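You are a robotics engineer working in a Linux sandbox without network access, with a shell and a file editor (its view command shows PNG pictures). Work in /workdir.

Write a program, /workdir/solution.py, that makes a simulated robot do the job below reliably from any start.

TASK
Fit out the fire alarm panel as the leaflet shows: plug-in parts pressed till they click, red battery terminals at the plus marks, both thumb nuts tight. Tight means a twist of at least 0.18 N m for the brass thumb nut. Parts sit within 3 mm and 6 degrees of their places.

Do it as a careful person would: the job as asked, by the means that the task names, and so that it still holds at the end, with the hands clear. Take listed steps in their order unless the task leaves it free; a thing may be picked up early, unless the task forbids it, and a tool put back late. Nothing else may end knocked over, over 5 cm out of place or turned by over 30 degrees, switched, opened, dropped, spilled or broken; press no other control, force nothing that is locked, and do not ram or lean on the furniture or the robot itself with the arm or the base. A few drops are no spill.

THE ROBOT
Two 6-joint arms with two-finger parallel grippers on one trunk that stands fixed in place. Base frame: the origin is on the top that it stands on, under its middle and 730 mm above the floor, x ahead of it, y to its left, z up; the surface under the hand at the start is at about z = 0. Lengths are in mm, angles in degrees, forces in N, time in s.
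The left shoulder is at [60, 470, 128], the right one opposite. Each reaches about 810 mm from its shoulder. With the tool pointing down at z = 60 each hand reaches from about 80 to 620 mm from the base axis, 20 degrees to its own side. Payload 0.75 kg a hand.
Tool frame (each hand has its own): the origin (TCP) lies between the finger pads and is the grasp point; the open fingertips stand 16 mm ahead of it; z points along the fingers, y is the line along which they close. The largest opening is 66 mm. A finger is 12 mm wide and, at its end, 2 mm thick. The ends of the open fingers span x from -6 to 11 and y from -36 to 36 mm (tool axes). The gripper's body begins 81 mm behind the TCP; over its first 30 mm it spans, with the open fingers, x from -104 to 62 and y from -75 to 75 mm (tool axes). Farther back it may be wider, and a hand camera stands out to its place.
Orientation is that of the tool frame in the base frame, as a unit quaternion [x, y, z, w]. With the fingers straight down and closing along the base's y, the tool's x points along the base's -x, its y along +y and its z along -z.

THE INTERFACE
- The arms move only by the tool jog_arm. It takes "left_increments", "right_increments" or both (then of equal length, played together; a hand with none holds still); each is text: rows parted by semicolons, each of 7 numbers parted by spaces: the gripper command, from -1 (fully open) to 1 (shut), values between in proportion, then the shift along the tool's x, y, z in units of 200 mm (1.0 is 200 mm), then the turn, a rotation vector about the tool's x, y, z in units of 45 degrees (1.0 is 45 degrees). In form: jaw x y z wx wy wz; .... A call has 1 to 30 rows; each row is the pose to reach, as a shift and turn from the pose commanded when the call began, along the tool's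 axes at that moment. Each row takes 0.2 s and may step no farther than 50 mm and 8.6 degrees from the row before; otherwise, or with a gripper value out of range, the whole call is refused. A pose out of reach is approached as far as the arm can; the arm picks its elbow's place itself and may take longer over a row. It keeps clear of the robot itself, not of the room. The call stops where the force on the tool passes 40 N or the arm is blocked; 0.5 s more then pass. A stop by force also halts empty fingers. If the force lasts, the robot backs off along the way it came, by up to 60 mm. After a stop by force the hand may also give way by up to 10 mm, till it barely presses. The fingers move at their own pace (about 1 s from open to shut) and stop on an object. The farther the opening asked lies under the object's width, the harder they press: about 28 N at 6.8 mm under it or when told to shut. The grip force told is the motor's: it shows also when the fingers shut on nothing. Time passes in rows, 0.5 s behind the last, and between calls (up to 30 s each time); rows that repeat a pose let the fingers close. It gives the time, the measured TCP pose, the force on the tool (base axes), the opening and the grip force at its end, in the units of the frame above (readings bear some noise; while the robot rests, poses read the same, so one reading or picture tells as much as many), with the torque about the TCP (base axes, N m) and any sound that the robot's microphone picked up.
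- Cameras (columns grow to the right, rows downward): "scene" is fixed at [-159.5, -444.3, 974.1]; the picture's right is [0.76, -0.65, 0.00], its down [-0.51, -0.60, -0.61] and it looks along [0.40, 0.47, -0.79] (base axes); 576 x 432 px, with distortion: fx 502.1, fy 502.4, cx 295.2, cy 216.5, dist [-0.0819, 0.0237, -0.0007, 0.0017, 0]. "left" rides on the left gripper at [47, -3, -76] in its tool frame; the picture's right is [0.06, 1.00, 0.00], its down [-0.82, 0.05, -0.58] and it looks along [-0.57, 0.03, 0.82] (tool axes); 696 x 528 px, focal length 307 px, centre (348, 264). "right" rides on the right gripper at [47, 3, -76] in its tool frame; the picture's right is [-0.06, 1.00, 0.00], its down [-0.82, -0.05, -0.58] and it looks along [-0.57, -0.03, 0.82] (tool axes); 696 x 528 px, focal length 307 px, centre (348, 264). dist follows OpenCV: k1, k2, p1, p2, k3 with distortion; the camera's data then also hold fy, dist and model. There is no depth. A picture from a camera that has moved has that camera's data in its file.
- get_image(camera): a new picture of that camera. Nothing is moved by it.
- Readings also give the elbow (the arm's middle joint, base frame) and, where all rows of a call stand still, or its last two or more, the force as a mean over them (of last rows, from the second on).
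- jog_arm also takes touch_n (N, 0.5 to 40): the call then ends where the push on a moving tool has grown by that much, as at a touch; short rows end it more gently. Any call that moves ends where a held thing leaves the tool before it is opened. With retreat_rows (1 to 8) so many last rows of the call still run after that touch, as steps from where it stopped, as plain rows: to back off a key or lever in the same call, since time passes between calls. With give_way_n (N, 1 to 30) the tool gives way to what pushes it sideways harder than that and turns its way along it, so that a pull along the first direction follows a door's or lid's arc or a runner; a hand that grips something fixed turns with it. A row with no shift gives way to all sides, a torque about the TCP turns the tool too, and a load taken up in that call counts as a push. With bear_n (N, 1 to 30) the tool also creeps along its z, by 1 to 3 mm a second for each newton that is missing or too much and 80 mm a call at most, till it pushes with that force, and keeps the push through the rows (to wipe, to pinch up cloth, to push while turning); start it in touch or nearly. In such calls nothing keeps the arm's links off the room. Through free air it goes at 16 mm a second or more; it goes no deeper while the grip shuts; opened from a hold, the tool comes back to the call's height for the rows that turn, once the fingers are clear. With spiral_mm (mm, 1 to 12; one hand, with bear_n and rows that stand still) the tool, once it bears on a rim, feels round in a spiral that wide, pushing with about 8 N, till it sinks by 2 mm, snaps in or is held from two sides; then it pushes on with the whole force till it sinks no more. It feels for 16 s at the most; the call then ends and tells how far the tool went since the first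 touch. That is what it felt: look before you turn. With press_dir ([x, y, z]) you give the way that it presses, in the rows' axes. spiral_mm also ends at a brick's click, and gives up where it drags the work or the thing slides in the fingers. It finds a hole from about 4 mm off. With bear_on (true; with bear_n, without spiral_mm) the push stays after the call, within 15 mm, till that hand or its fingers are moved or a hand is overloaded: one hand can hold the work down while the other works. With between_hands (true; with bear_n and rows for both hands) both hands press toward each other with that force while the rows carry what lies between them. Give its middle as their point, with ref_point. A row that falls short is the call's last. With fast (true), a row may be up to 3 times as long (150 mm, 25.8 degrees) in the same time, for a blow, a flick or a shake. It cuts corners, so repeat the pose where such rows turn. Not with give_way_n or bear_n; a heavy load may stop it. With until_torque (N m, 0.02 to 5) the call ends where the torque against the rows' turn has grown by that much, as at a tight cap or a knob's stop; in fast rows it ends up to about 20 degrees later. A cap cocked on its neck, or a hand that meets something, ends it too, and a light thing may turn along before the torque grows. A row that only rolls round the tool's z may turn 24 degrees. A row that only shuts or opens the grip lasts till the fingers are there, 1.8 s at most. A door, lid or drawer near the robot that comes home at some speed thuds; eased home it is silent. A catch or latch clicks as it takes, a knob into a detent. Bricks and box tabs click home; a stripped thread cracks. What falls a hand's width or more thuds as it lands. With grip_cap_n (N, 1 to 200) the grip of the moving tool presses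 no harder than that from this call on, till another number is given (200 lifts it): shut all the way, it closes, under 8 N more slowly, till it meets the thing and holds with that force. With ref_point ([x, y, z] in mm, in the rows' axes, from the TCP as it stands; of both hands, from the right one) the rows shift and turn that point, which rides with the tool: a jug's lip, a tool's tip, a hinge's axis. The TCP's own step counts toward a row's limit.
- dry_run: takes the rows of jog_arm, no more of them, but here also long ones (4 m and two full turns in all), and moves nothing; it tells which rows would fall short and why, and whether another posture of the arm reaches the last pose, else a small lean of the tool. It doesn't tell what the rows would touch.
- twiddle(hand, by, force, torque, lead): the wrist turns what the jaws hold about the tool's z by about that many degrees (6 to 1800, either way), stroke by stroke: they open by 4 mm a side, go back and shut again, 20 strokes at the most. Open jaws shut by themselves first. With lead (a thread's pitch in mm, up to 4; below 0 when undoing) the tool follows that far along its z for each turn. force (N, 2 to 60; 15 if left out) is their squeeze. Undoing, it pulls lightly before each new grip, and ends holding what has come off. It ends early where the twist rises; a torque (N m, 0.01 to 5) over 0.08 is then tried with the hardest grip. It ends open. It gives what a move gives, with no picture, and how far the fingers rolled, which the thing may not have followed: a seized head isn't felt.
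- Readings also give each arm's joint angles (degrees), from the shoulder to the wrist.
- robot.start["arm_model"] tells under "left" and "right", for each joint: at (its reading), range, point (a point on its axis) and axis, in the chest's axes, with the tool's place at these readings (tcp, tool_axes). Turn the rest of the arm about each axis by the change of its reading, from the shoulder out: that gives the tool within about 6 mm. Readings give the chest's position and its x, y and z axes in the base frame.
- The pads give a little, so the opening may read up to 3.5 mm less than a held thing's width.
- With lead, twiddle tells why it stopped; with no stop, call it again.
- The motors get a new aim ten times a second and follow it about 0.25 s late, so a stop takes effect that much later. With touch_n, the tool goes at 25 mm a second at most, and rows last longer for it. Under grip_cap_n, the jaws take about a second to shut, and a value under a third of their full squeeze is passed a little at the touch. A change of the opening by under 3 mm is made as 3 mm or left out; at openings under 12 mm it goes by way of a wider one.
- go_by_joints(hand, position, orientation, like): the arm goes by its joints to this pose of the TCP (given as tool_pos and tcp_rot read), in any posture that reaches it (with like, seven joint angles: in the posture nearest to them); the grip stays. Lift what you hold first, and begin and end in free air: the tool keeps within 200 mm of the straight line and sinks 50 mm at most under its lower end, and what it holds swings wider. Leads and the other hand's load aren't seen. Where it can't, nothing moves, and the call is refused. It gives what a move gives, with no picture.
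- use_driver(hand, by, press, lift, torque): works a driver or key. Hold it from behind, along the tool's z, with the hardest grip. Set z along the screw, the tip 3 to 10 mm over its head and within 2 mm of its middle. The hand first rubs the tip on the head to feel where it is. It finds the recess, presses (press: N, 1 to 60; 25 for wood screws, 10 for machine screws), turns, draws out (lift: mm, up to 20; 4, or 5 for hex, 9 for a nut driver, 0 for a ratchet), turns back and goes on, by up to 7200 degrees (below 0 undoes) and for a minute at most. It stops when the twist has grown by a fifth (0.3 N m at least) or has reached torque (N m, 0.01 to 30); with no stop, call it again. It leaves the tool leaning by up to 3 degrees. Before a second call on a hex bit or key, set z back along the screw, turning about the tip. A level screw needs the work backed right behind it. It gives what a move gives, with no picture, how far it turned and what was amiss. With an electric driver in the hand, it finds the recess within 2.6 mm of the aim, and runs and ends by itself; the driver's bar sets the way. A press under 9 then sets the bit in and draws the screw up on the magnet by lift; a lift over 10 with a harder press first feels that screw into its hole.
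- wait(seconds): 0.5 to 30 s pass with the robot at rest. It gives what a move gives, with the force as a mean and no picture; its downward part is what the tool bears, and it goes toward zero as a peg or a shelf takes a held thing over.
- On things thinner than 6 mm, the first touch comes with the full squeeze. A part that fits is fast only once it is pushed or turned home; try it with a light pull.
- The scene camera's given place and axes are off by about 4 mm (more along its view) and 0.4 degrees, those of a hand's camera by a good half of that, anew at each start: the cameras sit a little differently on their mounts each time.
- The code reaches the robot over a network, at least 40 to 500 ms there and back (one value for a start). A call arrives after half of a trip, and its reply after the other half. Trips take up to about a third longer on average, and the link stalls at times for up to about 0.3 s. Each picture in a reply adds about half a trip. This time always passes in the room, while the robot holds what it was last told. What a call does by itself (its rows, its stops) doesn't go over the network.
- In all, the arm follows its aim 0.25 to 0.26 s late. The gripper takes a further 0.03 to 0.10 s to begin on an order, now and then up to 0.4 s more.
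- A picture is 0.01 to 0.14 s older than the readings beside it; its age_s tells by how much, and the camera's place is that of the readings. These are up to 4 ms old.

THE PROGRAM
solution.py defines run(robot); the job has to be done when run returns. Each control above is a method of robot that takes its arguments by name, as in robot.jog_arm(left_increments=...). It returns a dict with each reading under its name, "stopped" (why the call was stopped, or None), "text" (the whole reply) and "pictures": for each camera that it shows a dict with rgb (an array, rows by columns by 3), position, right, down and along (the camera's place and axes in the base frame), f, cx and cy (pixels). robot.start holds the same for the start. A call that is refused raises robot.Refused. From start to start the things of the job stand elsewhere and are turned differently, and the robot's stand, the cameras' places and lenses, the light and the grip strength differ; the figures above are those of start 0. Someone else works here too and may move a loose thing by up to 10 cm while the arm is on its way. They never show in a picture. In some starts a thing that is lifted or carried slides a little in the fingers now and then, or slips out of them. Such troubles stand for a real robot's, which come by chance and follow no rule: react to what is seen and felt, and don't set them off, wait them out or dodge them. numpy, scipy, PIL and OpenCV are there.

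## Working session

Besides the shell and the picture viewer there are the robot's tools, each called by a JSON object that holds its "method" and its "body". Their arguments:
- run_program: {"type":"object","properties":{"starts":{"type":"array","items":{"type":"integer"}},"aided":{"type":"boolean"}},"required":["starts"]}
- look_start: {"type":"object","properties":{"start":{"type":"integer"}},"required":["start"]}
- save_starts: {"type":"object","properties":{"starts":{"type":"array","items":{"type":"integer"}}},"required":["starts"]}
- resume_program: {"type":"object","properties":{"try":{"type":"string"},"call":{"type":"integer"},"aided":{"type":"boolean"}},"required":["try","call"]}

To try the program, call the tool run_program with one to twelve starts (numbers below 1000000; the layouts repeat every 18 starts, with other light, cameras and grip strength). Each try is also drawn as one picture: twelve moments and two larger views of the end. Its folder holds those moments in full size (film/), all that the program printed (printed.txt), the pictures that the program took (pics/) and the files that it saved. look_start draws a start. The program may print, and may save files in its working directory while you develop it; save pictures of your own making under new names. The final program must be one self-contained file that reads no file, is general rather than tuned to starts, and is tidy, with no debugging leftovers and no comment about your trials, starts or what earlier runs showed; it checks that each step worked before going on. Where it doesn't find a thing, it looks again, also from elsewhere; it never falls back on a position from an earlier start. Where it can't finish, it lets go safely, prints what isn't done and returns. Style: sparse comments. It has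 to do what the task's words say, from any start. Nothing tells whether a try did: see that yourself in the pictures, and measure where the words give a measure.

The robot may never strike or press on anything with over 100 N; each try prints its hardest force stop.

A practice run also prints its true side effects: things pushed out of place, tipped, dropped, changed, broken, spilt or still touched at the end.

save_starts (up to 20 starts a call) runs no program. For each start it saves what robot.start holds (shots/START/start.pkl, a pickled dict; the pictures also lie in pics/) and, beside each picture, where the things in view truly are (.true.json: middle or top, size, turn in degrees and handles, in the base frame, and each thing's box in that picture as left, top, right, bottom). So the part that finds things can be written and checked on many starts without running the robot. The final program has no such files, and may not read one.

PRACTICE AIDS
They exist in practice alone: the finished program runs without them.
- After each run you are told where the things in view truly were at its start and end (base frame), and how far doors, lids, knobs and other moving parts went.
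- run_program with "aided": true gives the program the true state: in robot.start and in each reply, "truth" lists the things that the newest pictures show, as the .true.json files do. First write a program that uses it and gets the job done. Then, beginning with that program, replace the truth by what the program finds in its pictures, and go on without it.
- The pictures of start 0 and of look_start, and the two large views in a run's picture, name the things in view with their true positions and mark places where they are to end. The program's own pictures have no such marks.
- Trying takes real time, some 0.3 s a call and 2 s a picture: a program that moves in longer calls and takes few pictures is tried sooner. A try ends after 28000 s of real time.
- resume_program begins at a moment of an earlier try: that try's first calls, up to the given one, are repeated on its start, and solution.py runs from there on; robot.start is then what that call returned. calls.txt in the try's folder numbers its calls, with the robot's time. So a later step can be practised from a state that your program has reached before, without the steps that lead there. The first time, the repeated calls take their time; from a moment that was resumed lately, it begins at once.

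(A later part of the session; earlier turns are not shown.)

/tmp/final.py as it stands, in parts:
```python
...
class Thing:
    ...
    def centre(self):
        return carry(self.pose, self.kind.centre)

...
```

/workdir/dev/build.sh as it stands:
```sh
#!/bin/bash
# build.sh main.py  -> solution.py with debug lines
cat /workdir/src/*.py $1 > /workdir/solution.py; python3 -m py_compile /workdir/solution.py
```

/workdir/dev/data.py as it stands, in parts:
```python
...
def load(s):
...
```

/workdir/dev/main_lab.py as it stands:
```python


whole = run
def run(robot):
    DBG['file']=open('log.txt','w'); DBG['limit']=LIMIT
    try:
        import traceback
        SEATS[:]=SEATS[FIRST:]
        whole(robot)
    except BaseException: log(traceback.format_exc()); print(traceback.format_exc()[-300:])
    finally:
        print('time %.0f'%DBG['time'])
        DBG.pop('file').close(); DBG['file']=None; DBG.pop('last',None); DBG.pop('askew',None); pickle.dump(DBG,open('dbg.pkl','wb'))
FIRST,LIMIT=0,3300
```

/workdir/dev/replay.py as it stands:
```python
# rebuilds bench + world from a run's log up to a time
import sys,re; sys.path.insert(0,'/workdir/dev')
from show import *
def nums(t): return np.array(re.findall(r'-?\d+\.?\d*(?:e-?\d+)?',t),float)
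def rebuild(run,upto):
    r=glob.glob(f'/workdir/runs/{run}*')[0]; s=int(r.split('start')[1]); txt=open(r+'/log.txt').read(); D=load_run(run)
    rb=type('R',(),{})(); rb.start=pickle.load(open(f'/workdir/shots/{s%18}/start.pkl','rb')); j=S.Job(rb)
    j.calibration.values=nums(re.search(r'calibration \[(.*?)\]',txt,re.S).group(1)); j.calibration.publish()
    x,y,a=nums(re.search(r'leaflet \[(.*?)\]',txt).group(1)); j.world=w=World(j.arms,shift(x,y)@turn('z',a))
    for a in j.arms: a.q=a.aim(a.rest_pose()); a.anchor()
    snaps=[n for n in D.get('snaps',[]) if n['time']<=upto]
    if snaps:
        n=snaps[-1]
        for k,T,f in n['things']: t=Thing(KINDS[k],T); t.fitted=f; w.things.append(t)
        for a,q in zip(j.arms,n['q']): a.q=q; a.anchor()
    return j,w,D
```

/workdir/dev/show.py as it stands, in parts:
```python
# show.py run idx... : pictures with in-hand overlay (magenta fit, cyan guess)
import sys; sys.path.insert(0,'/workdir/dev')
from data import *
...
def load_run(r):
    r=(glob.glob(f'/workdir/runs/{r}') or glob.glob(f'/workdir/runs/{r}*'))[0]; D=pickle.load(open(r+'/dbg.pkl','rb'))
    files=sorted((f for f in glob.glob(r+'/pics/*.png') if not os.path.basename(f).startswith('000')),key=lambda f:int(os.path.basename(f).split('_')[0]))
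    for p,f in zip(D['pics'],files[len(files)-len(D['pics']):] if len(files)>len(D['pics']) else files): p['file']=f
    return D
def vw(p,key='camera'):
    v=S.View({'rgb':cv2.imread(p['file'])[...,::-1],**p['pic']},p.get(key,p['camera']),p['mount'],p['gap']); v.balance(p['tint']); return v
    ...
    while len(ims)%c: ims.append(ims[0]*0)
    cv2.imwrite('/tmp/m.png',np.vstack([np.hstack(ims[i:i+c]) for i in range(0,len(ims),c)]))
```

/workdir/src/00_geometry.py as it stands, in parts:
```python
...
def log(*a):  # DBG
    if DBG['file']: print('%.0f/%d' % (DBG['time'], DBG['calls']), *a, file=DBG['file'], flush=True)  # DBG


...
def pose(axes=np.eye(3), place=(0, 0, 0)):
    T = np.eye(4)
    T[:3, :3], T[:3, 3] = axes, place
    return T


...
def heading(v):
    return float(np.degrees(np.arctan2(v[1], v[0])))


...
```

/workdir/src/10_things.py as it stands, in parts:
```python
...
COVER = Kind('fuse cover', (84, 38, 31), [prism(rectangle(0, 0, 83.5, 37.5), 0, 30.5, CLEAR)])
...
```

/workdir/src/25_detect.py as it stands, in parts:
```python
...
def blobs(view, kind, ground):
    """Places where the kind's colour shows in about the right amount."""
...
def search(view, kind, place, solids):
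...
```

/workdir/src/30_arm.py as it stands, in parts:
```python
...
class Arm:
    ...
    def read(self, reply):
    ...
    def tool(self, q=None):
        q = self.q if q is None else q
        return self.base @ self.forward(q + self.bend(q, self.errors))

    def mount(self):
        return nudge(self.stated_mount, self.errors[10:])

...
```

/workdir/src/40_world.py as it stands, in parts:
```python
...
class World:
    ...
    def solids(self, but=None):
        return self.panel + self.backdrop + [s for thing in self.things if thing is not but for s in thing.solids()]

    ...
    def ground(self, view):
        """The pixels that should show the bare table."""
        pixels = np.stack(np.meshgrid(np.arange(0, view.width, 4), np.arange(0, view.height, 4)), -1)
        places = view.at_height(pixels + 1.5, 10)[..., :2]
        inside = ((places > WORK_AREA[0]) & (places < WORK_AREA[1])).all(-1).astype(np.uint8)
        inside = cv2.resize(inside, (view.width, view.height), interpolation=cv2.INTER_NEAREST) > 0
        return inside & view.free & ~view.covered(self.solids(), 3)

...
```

```bash
cd /workdir; grep -c FLUNG runs/023_*/log.txt | tr '\n' ' '; echo; for s in 1818 1819 1820 1821 1822 1823 1824 1825 1826 1827; do echo "== $s"; grep -E "FLUNG|new buzzer" runs/023_start$s/log.txt | tail -2 | cut -c1-90; sed -n '/TOSSED/,$p' runs/023_start$s/log.txt | grep -E "TOSSED|new fuse cover|askew|  gap|hover" | cut -c1-95 | sed 's/fuse cover//; s/  */ /g' | head -22 | tr '\n' '|'; echo; done
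```

```text
runs/023_start1818/log.txt:1 runs/023_start1819/log.txt:1 runs/023_start1820/log.txt:1 runs/023_start1821/log.txt:1 runs/023_start1822/log.txt:0 runs/023_start1823/log.txt:1 runs/023_start1824/log.txt:1 runs/023_start1825/log.txt:1 runs/023_start1826/log.txt:1 runs/023_start1827/log.txt:1 
== 1818
374/167 FLUNG [-435.72  174.07   11.  ]
510/204    new buzzer [-439.96  163.59   11.  ] (0, 1, 0) 0.81 []
779/339 TOSSED [-192.57 -133.18 116.77]|782/341 new [-247.96 -163.01 15.5 ] (0, 0, 1) 0.79 []|790/343 hover 77 0.46 [-0.55 1.56 3.77 -0.26 0.2 -0.2 ]|795/345 gap 36.8 38.0|804/350 TOSSED [-116.25 -37.28 112.86]|832/363 askew 0.03 0.74 [-195.64 -29.04 -13.3 ] [ 0.99 -0.05 0.16]|917/388 new [-158.5 -26.61 15.5 ] (0, 0, 1) 0.53 []|929/391 hover 94 0.42 [ 0.56 0.8 -2.38 -0.05 -0.13 0.21]|934/394 gap 36.8 38.0|942/399 TOSSED [-79.36 59.72 111.94]|972/412 askew 0.16 0.86 [-147.5 2.5 -11.72] [-0.98 0.11 -0.17]|1156/467 new [-132.88 34.07 15.5 ] (0, 0, 1) 0.49 []|1162/469 hover 124 0.40 [ 0.91 -0.06 3.4 0.26 -0.03 -0.43]|1168/472 gap 36.8 38.0|1174/477 TOSSED [-91.22 67.01 111.32]|1198/490 askew 0.10 0.94 [-166.23 -17.62 -24.48] [0.21 0.88 0.43]|1226/498 new [-133. 31.93 15.5 ] (0, 0, 1) 0.49 []|1246/502 hover 136 0.42 [ 1.8 1.29 -3.4 0.22 -0.07 -0.36]|1250/504 gap 36.8 38.0|1394/550 hover 143 0.37 [ 1. 1.3 1.81 0.04 -0.01 0.9 ]|1400/553 gap 36.8 38.0|1426/565 hover 145 0.30 [ 1.35 -4.09 -0.66 0.06 0.03 -0.4 ]|
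== 1819
366/157 FLUNG [-418.75  137.36   11.  ]
389/163    new buzzer [-427.1   127.57   11.  ] (0, 1, 0) 0.73 []
711/303 TOSSED [-282.09 -145.53 107.02]|737/312 new [-283.97 -147.56 15.5 ] (0, 0, 1) 0.56 []|754/316 hover 61 0.33 [-0.13 -0.99 0.21 0.35 0.14 0.29]|759/318 gap 36.7 38.0|788/330 hover 63 0.33 [-1.67 -0.72 -2.09 -0.13 0.07 -0.08]|793/333 gap 36.7 38.0|803/338 TOSSED [-60.62 101.38 87.8 ]|830/351 askew 0.73 0.94 [-195.09 68.99 15.61] [-0.01 -0.02 1. ]|859/358 askew 0.13 0.73 [-196.34 64.42 4.27] [ 0.3 -0.94 0.15]|905/370 new [-194.53 71.34 15.5 ] (0, 0, 1) 0.71 []|917/373 hover 79 0.28 [ 0.03 -0.26 0.72 0.1 0.03 0.86]|922/375 gap 36.7 38.0|931/380 TOSSED [-57.1 102.22 97.29]|958/393 askew 0.60 0.98 [-205.32 15.12 15.71] [-0.02 -0.01 1. ]|986/400 askew 0.25 0.80 [-205.38 15.15 14.84] [0.03 0.01 1. ]|1009/405 gap 36.7 38.0|1023/415 hover 92 None None|1058/429 askew 0.10 0.82 [-295.19 115.19 20.67] [ 0.02 1. -0.02]|1323/497 askew 0.00 0.00 [-122.94 -47.53 -48.03] [ 0.86 -0.47 -0.18]|1357/505 askew 0.00 0.00 [-163.77 -266.86 -13.1 ] [-0.55 0.81 -0.23]|
== 1820
412/156 FLUNG [-420.98  207.6    11.  ]
428/161    new buzzer [-412.18  221.45   11.  ] (0, 1, 0) 0.68 []
743/295 TOSSED [-118.24 -7.77 112.39]|771/304 new [-166.5 -41.13 15.5 ] (0, 0, 1) 0.64 []|786/308 hover 61 0.42 [ 0.47 1.31 -2.3 -0.33 -0.32 0.08]|793/311 gap 37.0 38.0|801/316 TOSSED [-164.85 -38.39 114.26]|843/330 askew 0.50 0.85 [-155.68 -70.27 19.03] [ 0.03 1. -0.01]|873/337 askew 0.71 0.88 [-156.1 -69.62 17.85] [ 0.02 -1. -0.04]|908/343 gap 27.9 31.0|927/353 hover 74 0.73 [ 0.98 3.38 -1.64 0.16 -0.07 0.36]|933/355 gap 27.4 31.0|967/368 hover 76 0.61 [0.5 0.72 1.2 0.32 0.34 1.48]|974/371 gap 37.0 38.0|991/377 new [-339.42 -92.53 15.5 ] (0, 0, 1) 0.65 []|996/379 hover 78 0.38 [-1.08 -0.63 0.49 0.05 -0.08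 0.12]|1002/381 gap 37.0 38.0|1038/394 hover 80 0.16 [-3.06 -1.71 -0.03 0.01 0.03 -0.42]|1045/397 gap 37.0 38.0|1056/402 TOSSED [-99.37 37.75 113.43]|1089/416 askew 0.75 0.86 [-151.39 -32.01 19.75] [-0.01 -1. -0.01]|1124/423 askew 0.74 0.89 [-151.6 -31.25 17.93] [ 0.03 -1. -0.01]|1159/430 gap 27.6 31.0|1176/440 hover 93 0.49 [-3.75 -1.63 -0.37 0.45 0.02 -0.02]|
== 1821
364/166 FLUNG [-449.38 -211.68   11.  ]
474/200    new buzzer [-435.94 -217.29   11.  ] (0, 1, 0) 0.77 []
728/321 TOSSED [-250.77 62.44 111.45]|733/324 new [-249.33 60.36 15.5 ] (0, 0, 1) 0.66 []|736/326 hover 70 0.50 [-0.46 0.99 1.55 -0.17 0.2 -0.07]|741/328 gap 36.6 38.0|748/333 TOSSED [-221.88 57.8 111.6 ]|757/338 new [-195.97 72.27 15.5 ] (0, 0, 1) 0.57 []|763/340 hover 74 0.13 [ 1.24 0.05 3.32 -0.09 0.04 -0.09]|769/343 gap 27.4 38.0|773/347 hover 75 None None|793/355 askew 0.71 0.84 [-197.86 76.68 18.62] [ 0.05 1. -0.01]|821/362 askew 0.54 0.84 [-197.69 75.69 16.76] [ 0.03 1. -0.02]|844/366 gap 27.4 31.0|860/376 hover 84 0.73 [ 0.94 -1.97 1.6 -0.3 -0.03 0.51]|869/379 gap 27.0 31.0|896/391 hover 86 0.54 [ 0.42 -0.86 2.68 -0.3 -0.45 -1.7 ]|903/394 gap 36.6 38.0|932/406 hover 88 0.26 [ 3.07 -0.28 -3.18 -0.05 -0.08 0.09]|937/408 gap 36.6 38.0|946/413 TOSSED [-58. 95.63 89.32]|982/427 askew 0.87 0.91 [-138.11 84.26 22.83] [ 0.01 -0.69 0.72]|1009/433 askew 1.08 0.90 [-137.38 84.35 23.23] [-0.01 0.7 -0.72]|1031/438 gap 37.0 38.0|
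== 1822
62/29    new buzzer [  1.9 249.3  11. ] (0, 1, 0) 0.91 []
297/121    new buzzer [-37.26 215.45  11.  ] (0, 1, 0) 0.78 []
716/302 TOSSED [-169.77 35.08 111.73]|743/315 askew 0.56 0.90 [-163.52 48.86 10. ] [ 0.01 -0.12 0.99]|777/322 askew 0.98 0.95 [-166.01 49.56 15.23] [-0.01 -0. 1. ]|800/326 gap 36.9 38.0|816/336 hover 67 0.32 [-0.03 -1.1 0.72 -0.32 -0.03 0.53]|822/339 gap 36.9 38.0|829/344 TOSSED [-57.72 99.86 91.05]|835/347 new [-209.03 103.23 15.5 ] (0, 0, 1) 0.55 []|840/349 hover 70 0.38 [ 0.48 -4.81 -3.97 -0.12 0.02 -0.11]|845/351 gap 36.9 38.0|853/356 TOSSED [-57.35 99.19 101.15]|859/359 new [-217.79 86.87 15.5 ] (0, 0, 1) 0.67 []|864/361 hover 73 0.35 [-1.22 -3.31 -3.89 0.04 0.04 -0.15]|870/364 gap 36.9 38.0|879/369 TOSSED [-57.05 98.56 110.39]|901/382 askew 0.33 0.71 [-257.62 55.46 15.83] [ 0.28 -0.63 -0.73]|935/389 askew 0.98 0.86 [-247.98 57.12 24.07] [-0.01 0.5 0.87]|959/394 gap 36.9 38.0|975/404 hover 86 0.27 [ 0.5 -1.2 -3.92 0.1 -0.02 0.62]|980/406 gap 36.9 38.0|1110/451 hover 93 0.26 [ 2.35 4.64 -3.69 0.32 -0.2 0.11]|1114/453 gap 36.9 38.0|
== 1823
459/183 FLUNG [-404.81  118.42   11.  ]
476/189    new buzzer [-392.34  127.68   11.  ] (0, 1, 0) 0.69 []
807/330 TOSSED [-197.18 -80.43 111.85]|813/333 new [-270.63 -106.52 15.5 ] (0, 0, 1) 0.80 []|818/335 hover 68 0.37 [-0.43 -0.99 3.54 0.15 -0.03 0.15]|824/337 gap 36.7 38.0|830/342 TOSSED [-269.14 -108.39 108.41]|878/358 askew 0.89 0.90 [-227.33 -57.6 16.58] [-0.02 0.1 -0.99]|905/365 askew 0.46 0.94 [-226.54 -56.63 15.83] [0.01 0.01 1. ]|938/371 gap 36.7 38.0|952/381 hover 81 0.32 [ 0.4 1.8 -0.84 -0.3 -0.14 0.26]|956/383 gap 36.7 38.0|966/388 TOSSED [-60.54 98.48 110.7 ]|970/391 new [-144.69 22.5 15.5 ] (0, 0, 1) 0.44 []|974/393 hover 84 0.39 [-0.03 2.06 1.6 0.23 0.24 0.04]|980/395 gap 37.0 38.0|987/400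 TOSSED [-90. 66.69 111.93]|994/403 new [-145.59 24.94 15.5 ] (0, 0, 1) 0.44 []|1000/405 hover 87 0.34 [-0.66 0.66 1.52 0.16 0.08 -0.23]|1004/407 gap 37.0 38.0|
== 1824
616/221 FLUNG [-405.2   -53.73   11.  ]
814/268    new buzzer [-416.03  -58.06   11.  ] (0, 1, 0) 0.80 []
1171/413 TOSSED [-65.01 -47.36 129.5 ]|1175/415 new [-126.65 -147.84 15.5 ] (0, 0, 1) 0.44 []|1186/418 hover 93 0.87 [-0.06 0.41 -0.13 0.02 -0.1 -0.09]|1193/421 gap 20.0 21.0|1225/436 askew 1.15 0.96 [-125.34 -148.93 15.65] [ 0.01 -0.02 1. ]|1256/443 askew 1.25 0.96 [-125.63 -148.8 15.47] [0. 0.01 1. ]|1280/448 gap 37.3 38.0|1294/458 hover 103 0.52 [-0.63 -0.57 -0.44 0.38 0.23 0.12]|1298/460 gap 36.9 38.0|1306/465 TOSSED [-114.72 -79.67 120.1 ]|1330/477 askew 0.61 0.86 [-259.3 -158.78 13.44] [-0.04 -0.07 1. ]|1354/483 askew 0.70 0.95 [-256.42 -159.1 15.94] [-0.07 -0.08 0.99]|1381/488 gap 1.3 38.0|1395/496 askew 0.64 0.95 [-270.09 -150.3 19.1 ] [0.07 0.06 1. ]|1418/502 askew 0.43 0.86 [-272.95 -151.47 18.52] [-0.17 0.12 0.98]|1475/515 new [-270.8 -154.51 15.5 ] (0, 0, 1) 0.53 []|1495/522 askew 0.21 0.80 [-264.99 -142.51 -3.93] [ 0.95 0.31 -0.06]|1518/528 askew 0.13 0.82 [-273.12 -140.52 -3.94] [ 0.88 -0.19 -0.44]|1727/579 new [-271.02 -150.77 15.5 ] (0, 0, 1) 0.40 []|1767/592 askew 0.55 0.90 [-268.58 -152.44 17.89] [ 0.03 -0.08 1. ]|1789/598 askew 0.36 0.78 [-269.62 -152.71 14.02] [-0.1 0.1 -0.99]|1826/608 askew 0.55 0.90 [-273.56 -152.04 10.48] [-0.02 -0.13 -0.99]|
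== 1825
522/212 FLUNG [-423.8   112.23   11.  ]
600/228    new buzzer [-434.42  117.45   11.  ] (0, 1, 0) 0.73 []
973/386 TOSSED [-58.45 98. 85.69]|994/399 askew 0.61 0.93 [-57.54 92.13 37.59] [ 0.31 -0.03 -0.95]|1023/406 askew 0.73 0.96 [-57.32 91.9 37.64] [0.32 0.01 0.95]|1044/410 gap 37.1 38.0|1059/420 hover 94 0.43 [-0.2 -0.67 -0.03 0.19 0.18 -0.28]|1064/422 gap 37.1 38.0|1072/427 TOSSED [-58.85 98.94 112.78]|1081/432 new [-73.36 209.66 15.5 ] (0, 0, 1) 0.63 []|1087/434 hover 98 0.45 [ 0.32 0.1 -0.12 0.08 0.29 -0. ]|1093/437 gap 36.7 38.0|1101/442 TOSSED [-57.3 100.31 90.75]|1131/455 askew 0.14 0.63 [-43.99 218.92 14.91] [-0.42 0.04 -0.91]|1326/508 new [-17.19 196.02 15.5 ] (0, 0, 1) 0.50 []|1331/510 hover 124 None None|1349/518 askew 0.44 0.89 [-33.74 187.47 33.54] [-0.33 0.94 -0.12]|1377/525 askew 0.39 0.80 [-33.86 187.65 34.14] [-0.33 0.94 -0.12]|1400/530 gap 27.7 31.0|1426/541 hover 133 0.69 [ 26.98 -13.85 0.09 0.22 0.35 -179.14]|1442/545 hover 134 0.74 [ 0.22 -1.48 0.24 0.31 -0.01 0.02]|1448/547 gap 24.8 31.0|1452/551 hover 135 0.58 [-6.12 4. 0.55 0.08 0.12 3.19]|1457/554 hover 136 0.75 [ 0.04 -0.14 0.1 0.17 0.05 0.11]|
== 1826
898/285    new buzzer [-412.25  259.8    11.  ] (0, 1, 0) 0.86 []
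929/295    new buzzer [-299.44  108.03   11.  ] (0, 1, 0) 0.76 []
1305/432 TOSSED [-126.97 0.9 112.44]|1354/447 askew 0.66 0.87 [-175.33 77.38 21.14] [-0. 0.41 -0.91]|1390/454 askew 0.73 0.88 [-174.84 77.66 22.21] [-0.04 0.42 0.91]|1416/459 gap 36.9 38.0|1433/469 hover 107 0.27 [-0.77 5.58 -2.78 -0.61 -0.14 1.69]|1440/472 gap 36.8 38.0|1449/477 TOSSED [-164.72 131.57 106.05]|1486/491 askew 0.24 0.96 [-261.18 209.51 16.24] [ 0.01 0.04 -1. ]|1514/497 askew 0.00 0.00 [-465.76 65.32 -27.28] [-0.27 -0.01 0.96]|1797/570 askew 0.28 0.71 [-222.56 186.68 44.67] [-0.76 0.55 0.35]|1825/576 askew 0.07 0.89 [-273.08 236. -11.65] [1. 0.05 0.01]|1864/584 askew 0.00 0.00 [-139.53 -231.66 -37.25] [-0.27 0.01 0.96]|
== 1827
445/202 FLUNG [-404.24  134.17   11.  ]
459/206    new buzzer [-394.    144.38   11.  ] (0, 1, 0) 0.86 []
764/338 TOSSED [-232.27 104.22 92.99]|774/343 new [-293.14 94.94 15.5 ] (0, 0, 1) 0.40 []|781/345 hover 65 None None|798/352 askew 0.61 0.85 [-290.31 94.03 20.63] [-0.02 -1. 0.01]|822/358 askew 0.80 0.96 [-291.23 93.76 20.12] [ 0.04 -1. 0.01]|845/363 gap 27.6 31.0|869/374 hover 74 0.65 [-0. 1.53 0.25 -0.1 -0.35 -0.22]|876/377 gap 23.9 31.0|880/381 hover 75 None None|888/384 new [-285.02 119.29 15.5 ] (0, 0, 1) 0.46 []|898/387 hover 77 0.12 [ 4.9 -6.99 3.34 -0.01 -0.03 -0.2 ]|902/390 hover 78 0.18 [ 0.15 0.24 3.21 0.03 -0.03 0.19]|908/393 gap 27.0 38.0|921/398 hover 79 None None|941/406 askew 0.70 0.90 [-282.9 116.95 19.47] [ 0.04 -1. 0.02]|966/412 askew 0.71 0.93 [-282.51 115.97 19.87] [-0.02 -1. 0.01]|992/417 gap 27.9 31.0|1006/427 hover 88 0.74 [ 0.62 0.47 -0.03 -0.03 -0.13 0.3 ]|1012/430 gap 25.3 31.0|1031/436 hover 89 0.71 [ 2.42 3.38 -0.37 -0.01 0.01 -1.62]|1038/439 gap 23.8 31.0|1056/445 hover 90 None None|
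```

```bash
cd /workdir; export OMP_NUM_THREADS=1; cat > /tmp/cv.py <<'E'
import sys; sys.path.insert(0,'/workdir/dev')
from show import *
ims=[]; Ds={}
for a in sys.argv[1:]:
    r,i=a.split(':'); D=Ds.setdefault(r,None) or load_run(r if '_' in r else '023_start'+r); Ds[r]=D; p=D['pics'][int(i)]; v=vw(p)
    x0,y0,x1,y1=228,70,468,310
    im=cv2.resize(np.clip((v.image[y0:y1,x0:x1,::-1]-40)*1.6,0,255).astype(np.uint8),None,fx=1.55,fy=1.55,interpolation=cv2.INTER_CUBIC)
    im=np.ascontiguousarray(im[::-1,::-1]); cv2.putText(im,a,(4,16),0,.55,(0,255,255),1); ims.append(im)
while len(ims)%4: ims.append(ims[0]*0)
cv2.imwrite('/tmp/m.png',np.vstack([np.hstack(ims[i:i+4]) for i in range(0,len(ims),4)]))
E
python3 /tmp/cv.py 1818:77 1818:94 1818:136 1818:143 1822:67 1822:73 1822:86 1822:93 1823:68 1823:87 1820:74 1827:74
```

```text
(no output)
```

View /tmp/m.png

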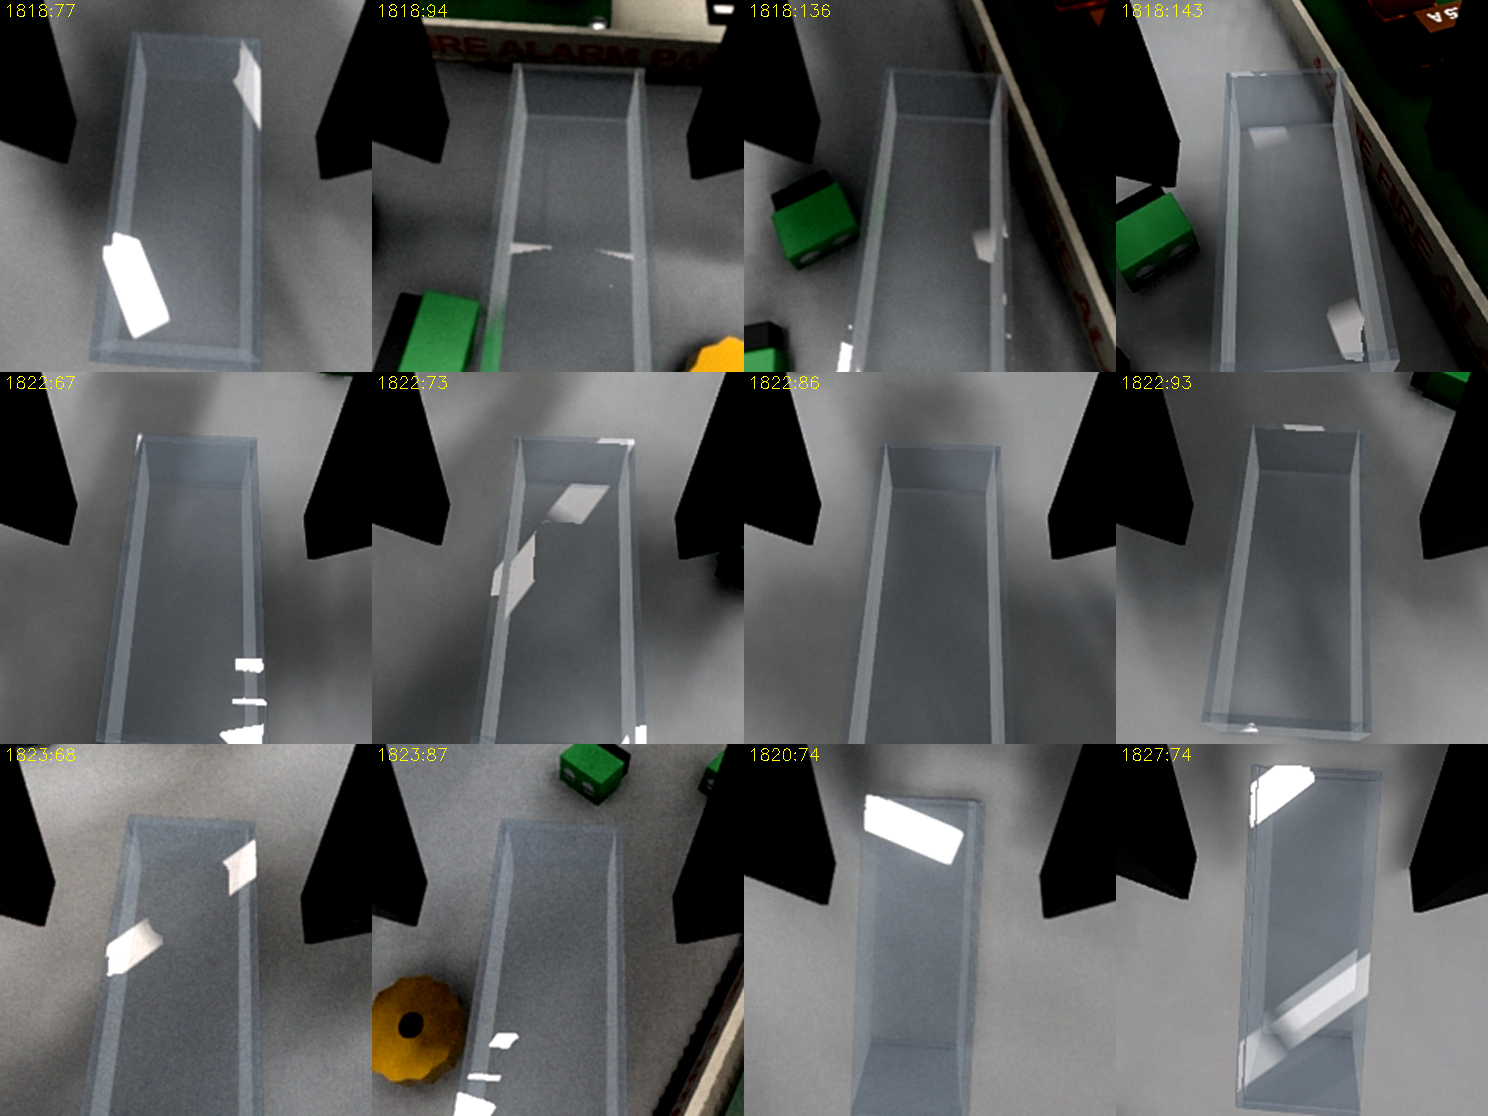

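```bash
cd /workdir; export OMP_NUM_THREADS=1; sed -n '/^1449.*TOSSED/,$p' runs/023_start1826/log.txt | grep -v "way [0-9]" | cut -c1-110 | head -16; sed -n '/^986.*askew/,$p' runs/023_start1819/log.txt | grep -v "way [0-9]" | cut -c1-150 | head -16; cat dev/full.py; python3 - <<'E'
import pickle
for r,t in (('1826',1449),('1819',1005),('1824',1306)):
    D=pickle.load(open(f'runs/023_start{r}/dbg.pkl','rb')); print(r,[(i,int(p['time'])) for i,p in enumerate(D['pics']) if p['time']>t][:12])
E
```

```text
1449/477 TOSSED fuse cover [-164.72  131.57  106.05]
1449/477 TROUBLE tossed
1449/477 LOST fuse cover [-164.72  131.57  106.05] [-1.01  1.69 -1.1 ]
1451/478 survey left [-227.16  141.88  170.07] 171.6 ['fuse cover']
1455/480 survey left [-227.16  141.88  170.07] 78.7 ['fuse cover']
1459/482 survey left [-227.16  141.88  170.07] 21.1 ['fuse cover']
1472/486    panel 112 left 0.92 389 1 doubt 0.9 tool [-0.28  0.26  0.13  0.17 -0.04  0.09]
1481/489    panel 113 left 0.92 299 1 doubt 0.9 tool [-0.1   0.52 -1.22 -0.17 -0.28 -0.05]
1486/491    panel 114 left 0.81 695 1 doubt 0.9 tool [-0.09  0.27 -0.39  0.07 -0.23  0.09]
1486/491    askew fuse cover 0.24 0.96 [-261.18  209.51   16.24] [ 0.01  0.04 -1.  ]
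1503/493    panel 115 left 0.79 53 1 doubt 1.1 tool [ 0.68  2.26 -0.99  0.16 -0.03  0.04]
1509/495    panel 116 left 0.00 0 10 doubt 1.1 tool [0. 0. 0. 0. 0. 0.]
1514/497    panel 117 left 0.88 8 1 doubt 1.2 tool [-0.28 -0.   -0.11  0.02  0.06 -0.  ]
1514/497    askew fuse cover 0.00 0.00 [-465.76   65.32  -27.28] [-0.27 -0.01  0.96]
1514/497 survey left [-227.16  141.88  170.07] 161.0 ['fuse cover']
1531/499 survey left [-227.16  141.88  170.07] 77.7 ['fuse cover']
986/400    askew fuse cover 0.25 0.80 [-205.38   15.15   14.84] [0.03 0.01 1.  ]
986/400 PLAN fuse cover left cost 1.9 38.0 52.0 [-205.38   15.15   14.84] (0, 0, 1) -> [-295.  114.    0.] False [75. 32. 81. -5. 70. 15.] [ 85.  12. 
1003/402    panel 90 left 0.82 320 1 doubt 0.8 tool [-0.46  0.4   1.87  0.08 -0.01  0.04]
1006/403       settle [-0.99  1.45 -0.02 -0.04 -0.11  0.11]
1007/404       settle [ 2.02 -0.33  1.42 -0.27  0.28  0.06]
1007/404    at grip [ 2.02 -0.33  1.42 -0.27  0.28  0.06] [-0.3 -0.2  1.2]
1009/405    gap 36.7 38.0
1014/408    in hand 91 0.60 [-0.83 -1.05  5.99  0.2  -2.65  0.29] 0.72
1017/409       settle [-0.8   0.66  0.29  0.38 -0.15 -0.17]
1018/410    put [ 0.69 -0.24 -1.13  0.11  0.17  0.35] [-0.8   0.49  1.  ]
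1022/413 PLAN fuse cover left cost 0.1 38.0 52.0 [-295.   114.    15.5] (0, 0, 1) -> [-58.  102.    9.8] True [ 85.  13. 114.  -6.  55.   2.] [ 55.  2
1023/415    hover 92 None None
1023/415 TROUBLE the fuse cover is not where it was
1027/416 survey left [-224.27  145.55  169.53] 160.2 ['fuse cover']
1033/418 survey left [-224.27  145.55  169.53] 82.2 ['fuse cover']
1038/420 survey left [-223.2    25.56  169.53] 28.2 ['fuse cover']
# full.py run:idx ... whole pictures (turned by 180) in a sheet
import sys; sys.path.insert(0,'/workdir/dev')
from show import *
ims=[]; C={}
for a in sys.argv[1:]:
    r,i=a.split(':'); D=C.get(r) or load_run('*'+r if '_' not in r else r); C[r]=D
    v=vw(D['pics'][int(i)]); im=np.clip(255*(np.clip(v.image[10:330,168:528,::-1],0,255)/255)**0.75,0,255).astype(np.uint8)
    im=np.ascontiguousarray(im[::-1,::-1]); cv2.putText(im,a[-8:],(4,16),0,.55,(0,255,255),1); ims.append(im)
c=min(4,len(ims))
while len(ims)%c: ims.append(ims[0]*0)
cv2.imwrite('/tmp/m.png',np.vstack([np.hstack(ims[i:i+c]) for i in range(0,len(ims),c)]))
1826 [(109, 1454), (110, 1459), (111, 1463), (112, 1471), (113, 1480), (114, 1486), (115, 1502), (116, 1509), (117, 1513), (118, 1530), (119, 1535), (120, 1539)]
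1819 [(91, 1013), (92, 1023), (93, 1033), (94, 1037), (95, 1040), (96, 1043), (97, 1053), (98, 1057), (99, 1071), (100, 1076), (101, 1081), (102, 1097)]
1824 [(105, 1308), (106, 1312), (107, 1316), (108, 1318), (109, 1325), (110, 1330), (111, 1346), (112, 1350), (113, 1353), (114, 1375), (115, 1387), (116, 1391)]
```

```bash
cd /workdir; export OMP_NUM_THREADS=1; python3 dev/full.py 023_start1826:109 023_start1826:110 023_start1826:113 023_start1826:115 023_start1819:91 023_start1819:92 023_start1819:93 023_start1819:97 023_start1824:110 023_start1824:113 023_start1824:114 023_start1824:116
```

```text
(no output)
```

View /tmp/m.png

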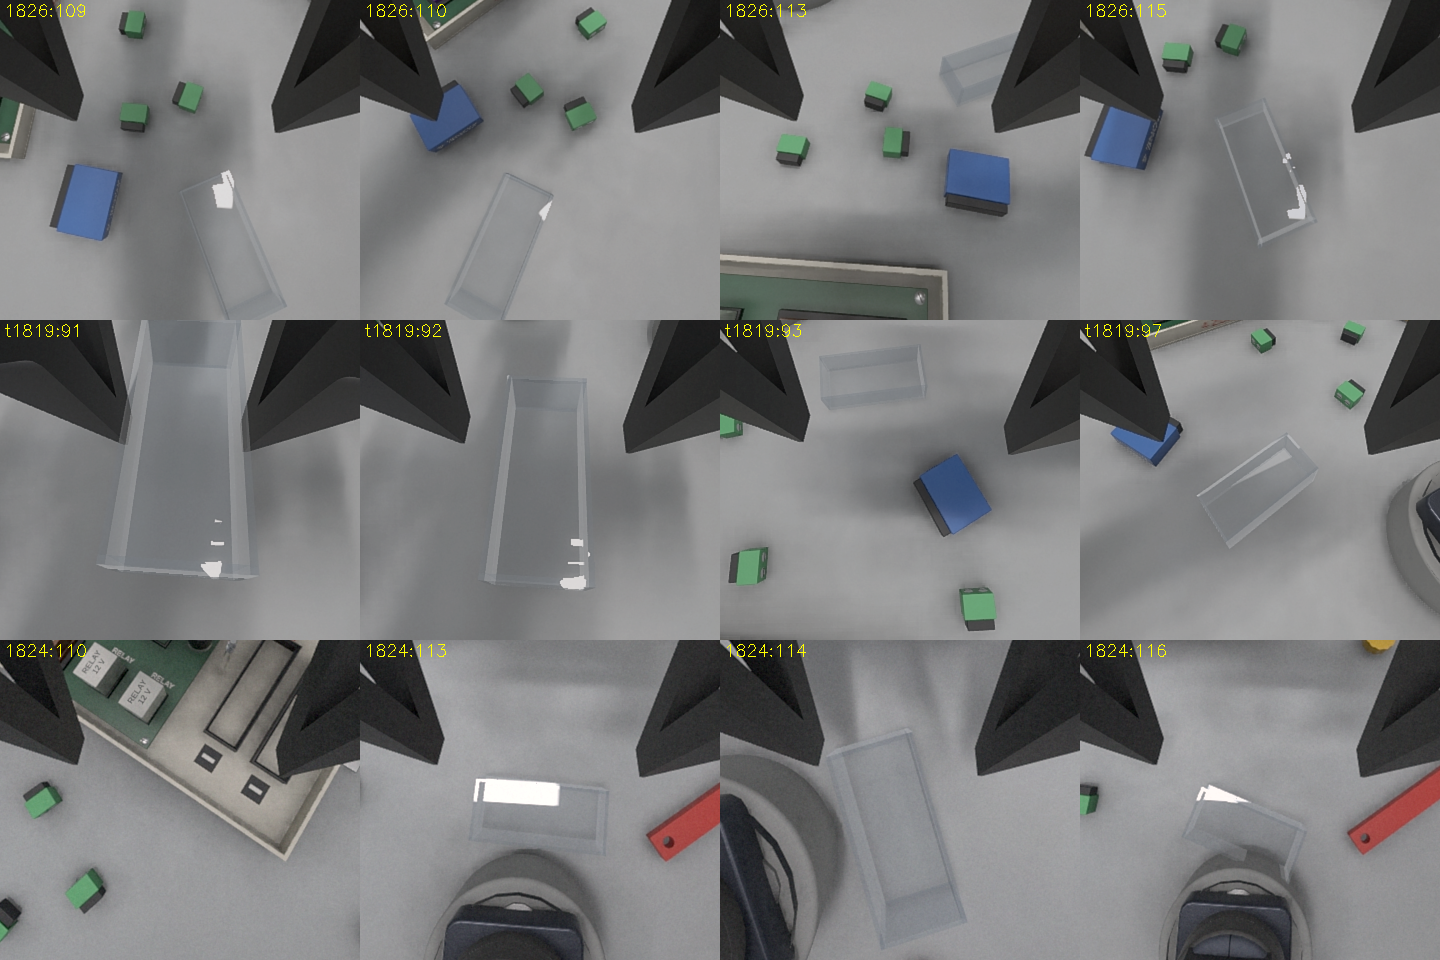

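```bash
cd /workdir; export OMP_NUM_THREADS=1; grep -n "class View" -A62 src/20_edges.py | grep -n -A22 "def table_tint\|def balance" | head -50; cat > /tmp/bl.py <<'E'
import sys; sys.path.insert(0,'/workdir/dev')
from show import *
ims=[]; C={}
for a in sys.argv[1:]:
    r,i=a.split(':'); D=C.get(r) or load_run('023_start'+r); C[r]=D
    v=vw(D['pics'][int(i)]); rgb=cv2.GaussianBlur(v.even,(0,0),2)
    b=(rgb[...,2]-rgb[...,0])/(rgb.mean(2)+1)
    im=cv2.applyColorMap(np.clip(128+b/0.06*128,0,255).astype(np.uint8),cv2.COLORMAP_TURBO)[10:330,168:528]
    im=np.ascontiguousarray(im[::-1,::-1]); cv2.putText(im,a[-8:],(4,16),0,.55,(0,0,0),1); ims.append(im)
while len(ims)%4: ims.append(ims[0]*0)
cv2.imwrite('/tmp/m.png',np.vstack([np.hstack(ims[i:i+4]) for i in range(0,len(ims),4)]))
E
python3 /tmp/bl.py 1826:109 1826:110 1826:113 1826:115 1819:91 1819:92 1819:93 1819:97 1824:113 1824:114 1818:77 1818:136
```

```text
19:21-    def table_tint(self):
20-22-        """The camera's colour cast, from the grey table to the sides of the robot."""
21-23-        uv = np.stack(np.meshgrid(np.arange(2, self.width, 5), np.arange(2, self.height, 5)), -1).reshape(-1, 2)
22-24-        x, y, _ = self.at_height(uv, 0).T
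23-25-        uv = uv[self.free[uv[:, 1], uv[:, 0]] & (x > 120) & (x < 560) & (np.abs(y) < 540) & (np.abs(y) > 240)]
24-26-        colours = self.image[uv[:, 1], uv[:, 0]]
25-27-        return np.median(colours / (colours.mean(1, keepdims=True) + 1), 0) if len(uv) > 300 else np.ones(3)
26-28-
27:29-    def balance(self, tint):
28-30-        """Scales the picture so that the table has its usual grey."""
29-31-        small = cv2.resize(self.image, None, fx=0.125, fy=0.125, interpolation=cv2.INTER_AREA) / tint
30-32-        level = small.mean(2)
31-33-        greys = level[(np.ptp(small, axis=2) < 0.04 * level) & (level > 75)]
32-34-        gain = TABLE[0] / np.percentile(greys, 60) if len(greys) > 250 else 0.95
33-35-        self.image *= (np.clip(gain, 0.55, 1.6) / tint).astype(np.float32)
34-36-        self.soft = cv2.GaussianBlur(self.image, (0, 0), 0.9)
35-37-        small, level = small * np.clip(gain, 0.55, 1.6), level * np.clip(gain, 0.55, 1.6)
36-38-        weight = ((np.ptp(small, axis=2) < 0.06 * level) & (level > 75) & (level < 155)).astype(float)[..., None]
37-39-        local = (cv2.GaussianBlur(small * weight, (0, 0), 6) + 0.01 * TABLE) \
38-40-            / (cv2.GaussianBlur(weight, (0, 0), 6)[..., None] + 0.01)
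39-41-        self.even = self.soft * cv2.resize(TABLE / local, (self.width, self.height)).astype(np.float32)
40-42-
41-43-    def project(self, points):
42-44-        seen = carry(inv(self.camera), points)
43-45-        return seen[..., :2] / np.maximum(seen[..., 2:], 1.0) * self.f + self.centre
44-46-
45-47-    def rays(self, pixels):
46-48-        flat = (np.asarray(pixels, float) - self.centre) / self.f
47-49-        return np.concatenate([flat, np.ones_like(flat[..., :1])], -1) @ self.camera[:3, :3].T
48-50-
49-51-    def at_height(self, pixels, z):
```

View /tmp/m.png

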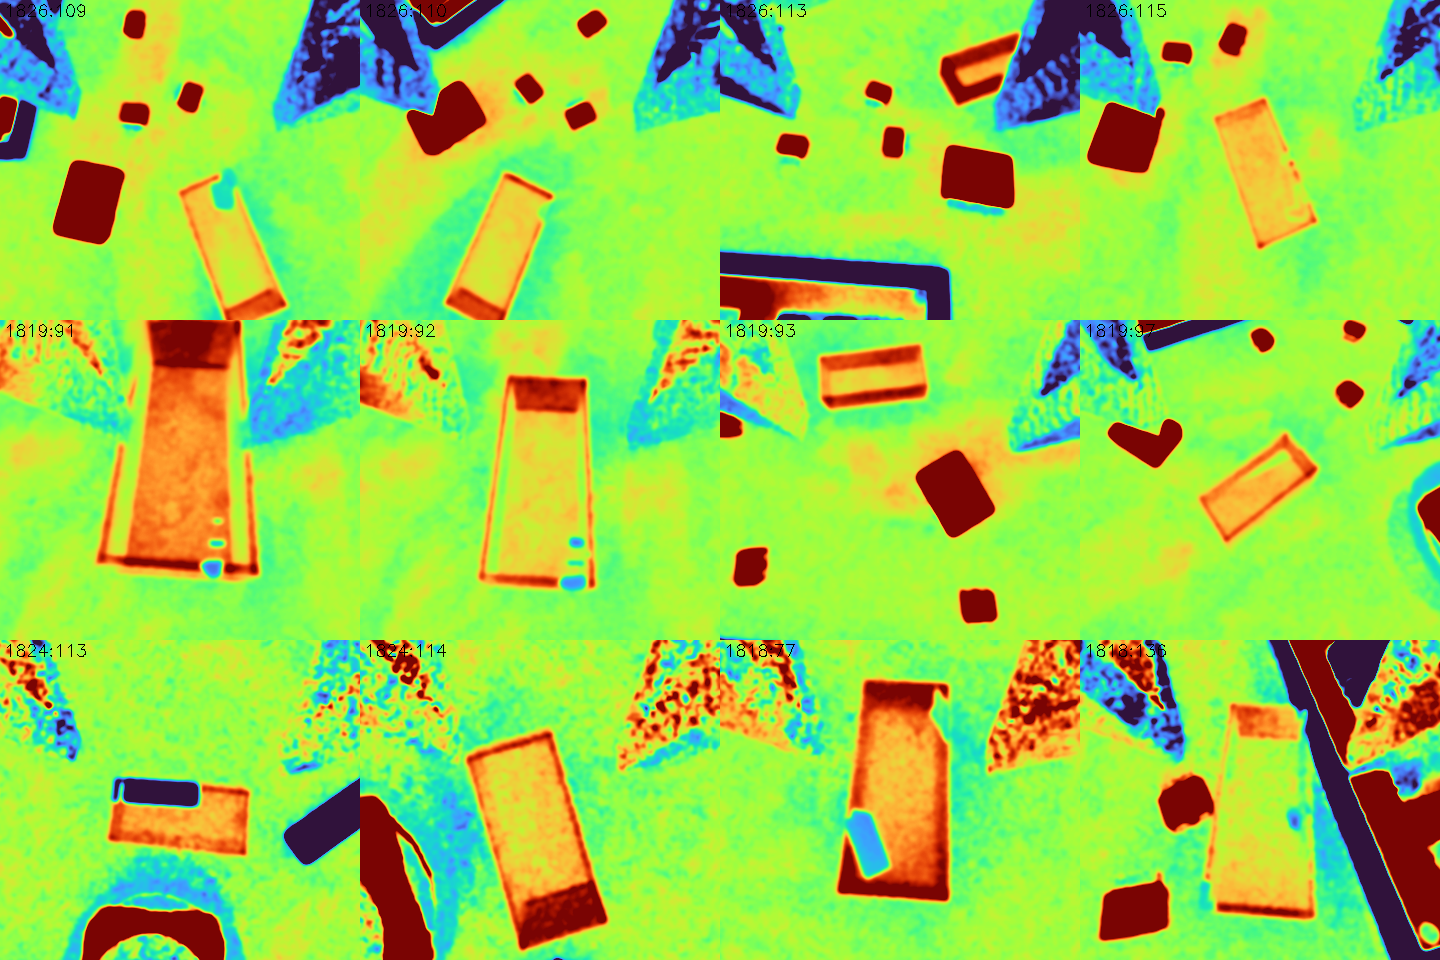

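```bash
cd /workdir; export OMP_NUM_THREADS=1 OPENBLAS_NUM_THREADS=1; grep -n "CLEAR" src/*.py | cut -c1-170; cat > dev/t_cover.py <<'E'
# cover detection on run 023 (after tosses) and on normal surveys; usage: t_cover.py drop|norm
import sys,time; sys.path.insert(0,'/workdir/dev')
from replay import *
mode=sys.argv[1]; out={}
runs=sorted(glob.glob('/workdir/runs/023_*')) if mode=='drop' else sorted(glob.glob('/workdir/runs/02[12]_*'))[::2]
for r in runs:
    name=r.split('/')[-1]; txt=open(r+'/log.txt').read()
    times=[float(t) for t in re.findall(r'(\d+)/\d+ TOSSED',txt)] if mode=='drop' else [0]
    for t in times:
        j,w,D=rebuild(name,t+1 if t else 400); w.things=[x for x in w.things if x.kind is not COVER]
        idx=[i for i,p in enumerate(D['pics']) if p['time']>t+1][:3] if t else [i for i,p in enumerate(D['pics']) if p['time']<130 and p['side']=='right']
        res=[]; n=0
        for i in idx:
            p=D['pics'][i]; v=vw(p); arm=[a for a in j.arms if a.side==p['side']][0]
            if not t: v.camera=arm.tool(p['q'])@arm.mount()
            g=w.ground(v); sol=w.solids()
            if not g.any(): continue
            for place in blobs(v,COVER,g):
                n+=1; th=search(v,COVER,place,sol)
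                if th and th.quality>0.4: res.append('%d:(%.0f %.0f %.0f q%.2f)'%(i,*th.centre[:2],heading(th.pose[:3,0])%180,th.quality))
        print(name[-4:],int(t),n,' '.join(res),flush=True)
E
dev/build.sh dev/main_lab.py; (python3 dev/t_cover.py drop > /tmp/drop0.txt 2>&1 &  python3 dev/t_cover.py norm > /tmp/norm0.txt 2>&1; wait); cat /tmp/drop0.txt /tmp/norm0.txt | cut -c1-170
```

```text
src/10_things.py:5:BLACK, CLEAR, BRASS, BOARD, PAPER = (30, 30, 30), (108, 115, 122), (140, 110, 33), (45, 90, 55), (175, 170, 160)
src/10_things.py:69:COVER = Kind('fuse cover', (84, 38, 31), [prism(rectangle(0, 0, 83.5, 37.5), 0, 30.5, CLEAR)])
src/20_edges.py:109:        self.opaque = np.array([s.colour != CLEAR for s in solids])[self.owner]
1818 779 2 76:(-248 -163 62 q0.79)
1818 804 2 
1818 942 2 
1818 1174 0 
1819 711 1 60:(-284 -148 108 q0.56)
1819 803 1 
1819 931 2 82:(-205 15 123 q0.72) 83:(-205 15 123 q0.59)
1820 743 3 60:(-166 -41 4 q0.62)
1820 801 3 
1820 1056 1 
1820 1260 3 99:(-198 66 160 q0.44)
1821 728 2 69:(-249 60 104 q0.67)
1821 748 3 73:(-196 72 118 q0.57)
1821 946 3 
1821 1131 3 108:(-153 78 107 q0.46)
1822 716 0 
1822 829 2 69:(-209 103 102 q0.51) 69:(-209 103 102 q0.55)
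1822 853 3 72:(-218 87 122 q0.63) 72:(-218 87 122 q0.67)
1822 879 2 76:(-254 53 134 q0.52)
1823 807 1 67:(-271 -107 138 q0.80)
1823 830 1 
1823 966 2 83:(-145 22 122 q0.64)
1823 987 1 86:(-146 25 122 q0.43)
1824 1171 1 92:(-127 -148 97 q0.44)
1824 1306 0 
1825 973 0 
1825 1072 2 97:(-73 210 144 q0.63)
1825 1101 3 
1825 1689 0 
1826 1305 3 
1826 1449 0 
1827 764 3 64:(-293 95 137 q0.40)
1827 1217 0 
1827 1469 0 
1854 0 3 14:(-208 -277 39 q0.53)
1856 0 2 8:(-276 -128 63 q0.50) 9:(-274 -129 63 q0.94)
1858 0 1 8:(151 -250 163 q0.51)
1860 0 3 
1862 0 4 8:(-164 -183 18 q0.90)
1864 0 2 8:(-230 -161 58 q0.94) 9:(-234 -162 58 q0.97)
1866 0 4 7:(9 -350 70 q0.74) 10:(9 -350 70 q0.56) 12:(8 -350 71 q0.61)
1868 0 2 8:(-253 -143 125 q0.65) 9:(-254 -144 125 q0.85)
1870 0 1 
1872 0 3 14:(-207 -276 38 q0.55)
1874 0 3 9:(-275 -128 63 q0.96) 14:(-275 -130 63 q0.82)
1876 0 2 8:(151 -251 163 q0.52) 13:(153 -252 163 q0.69)
```

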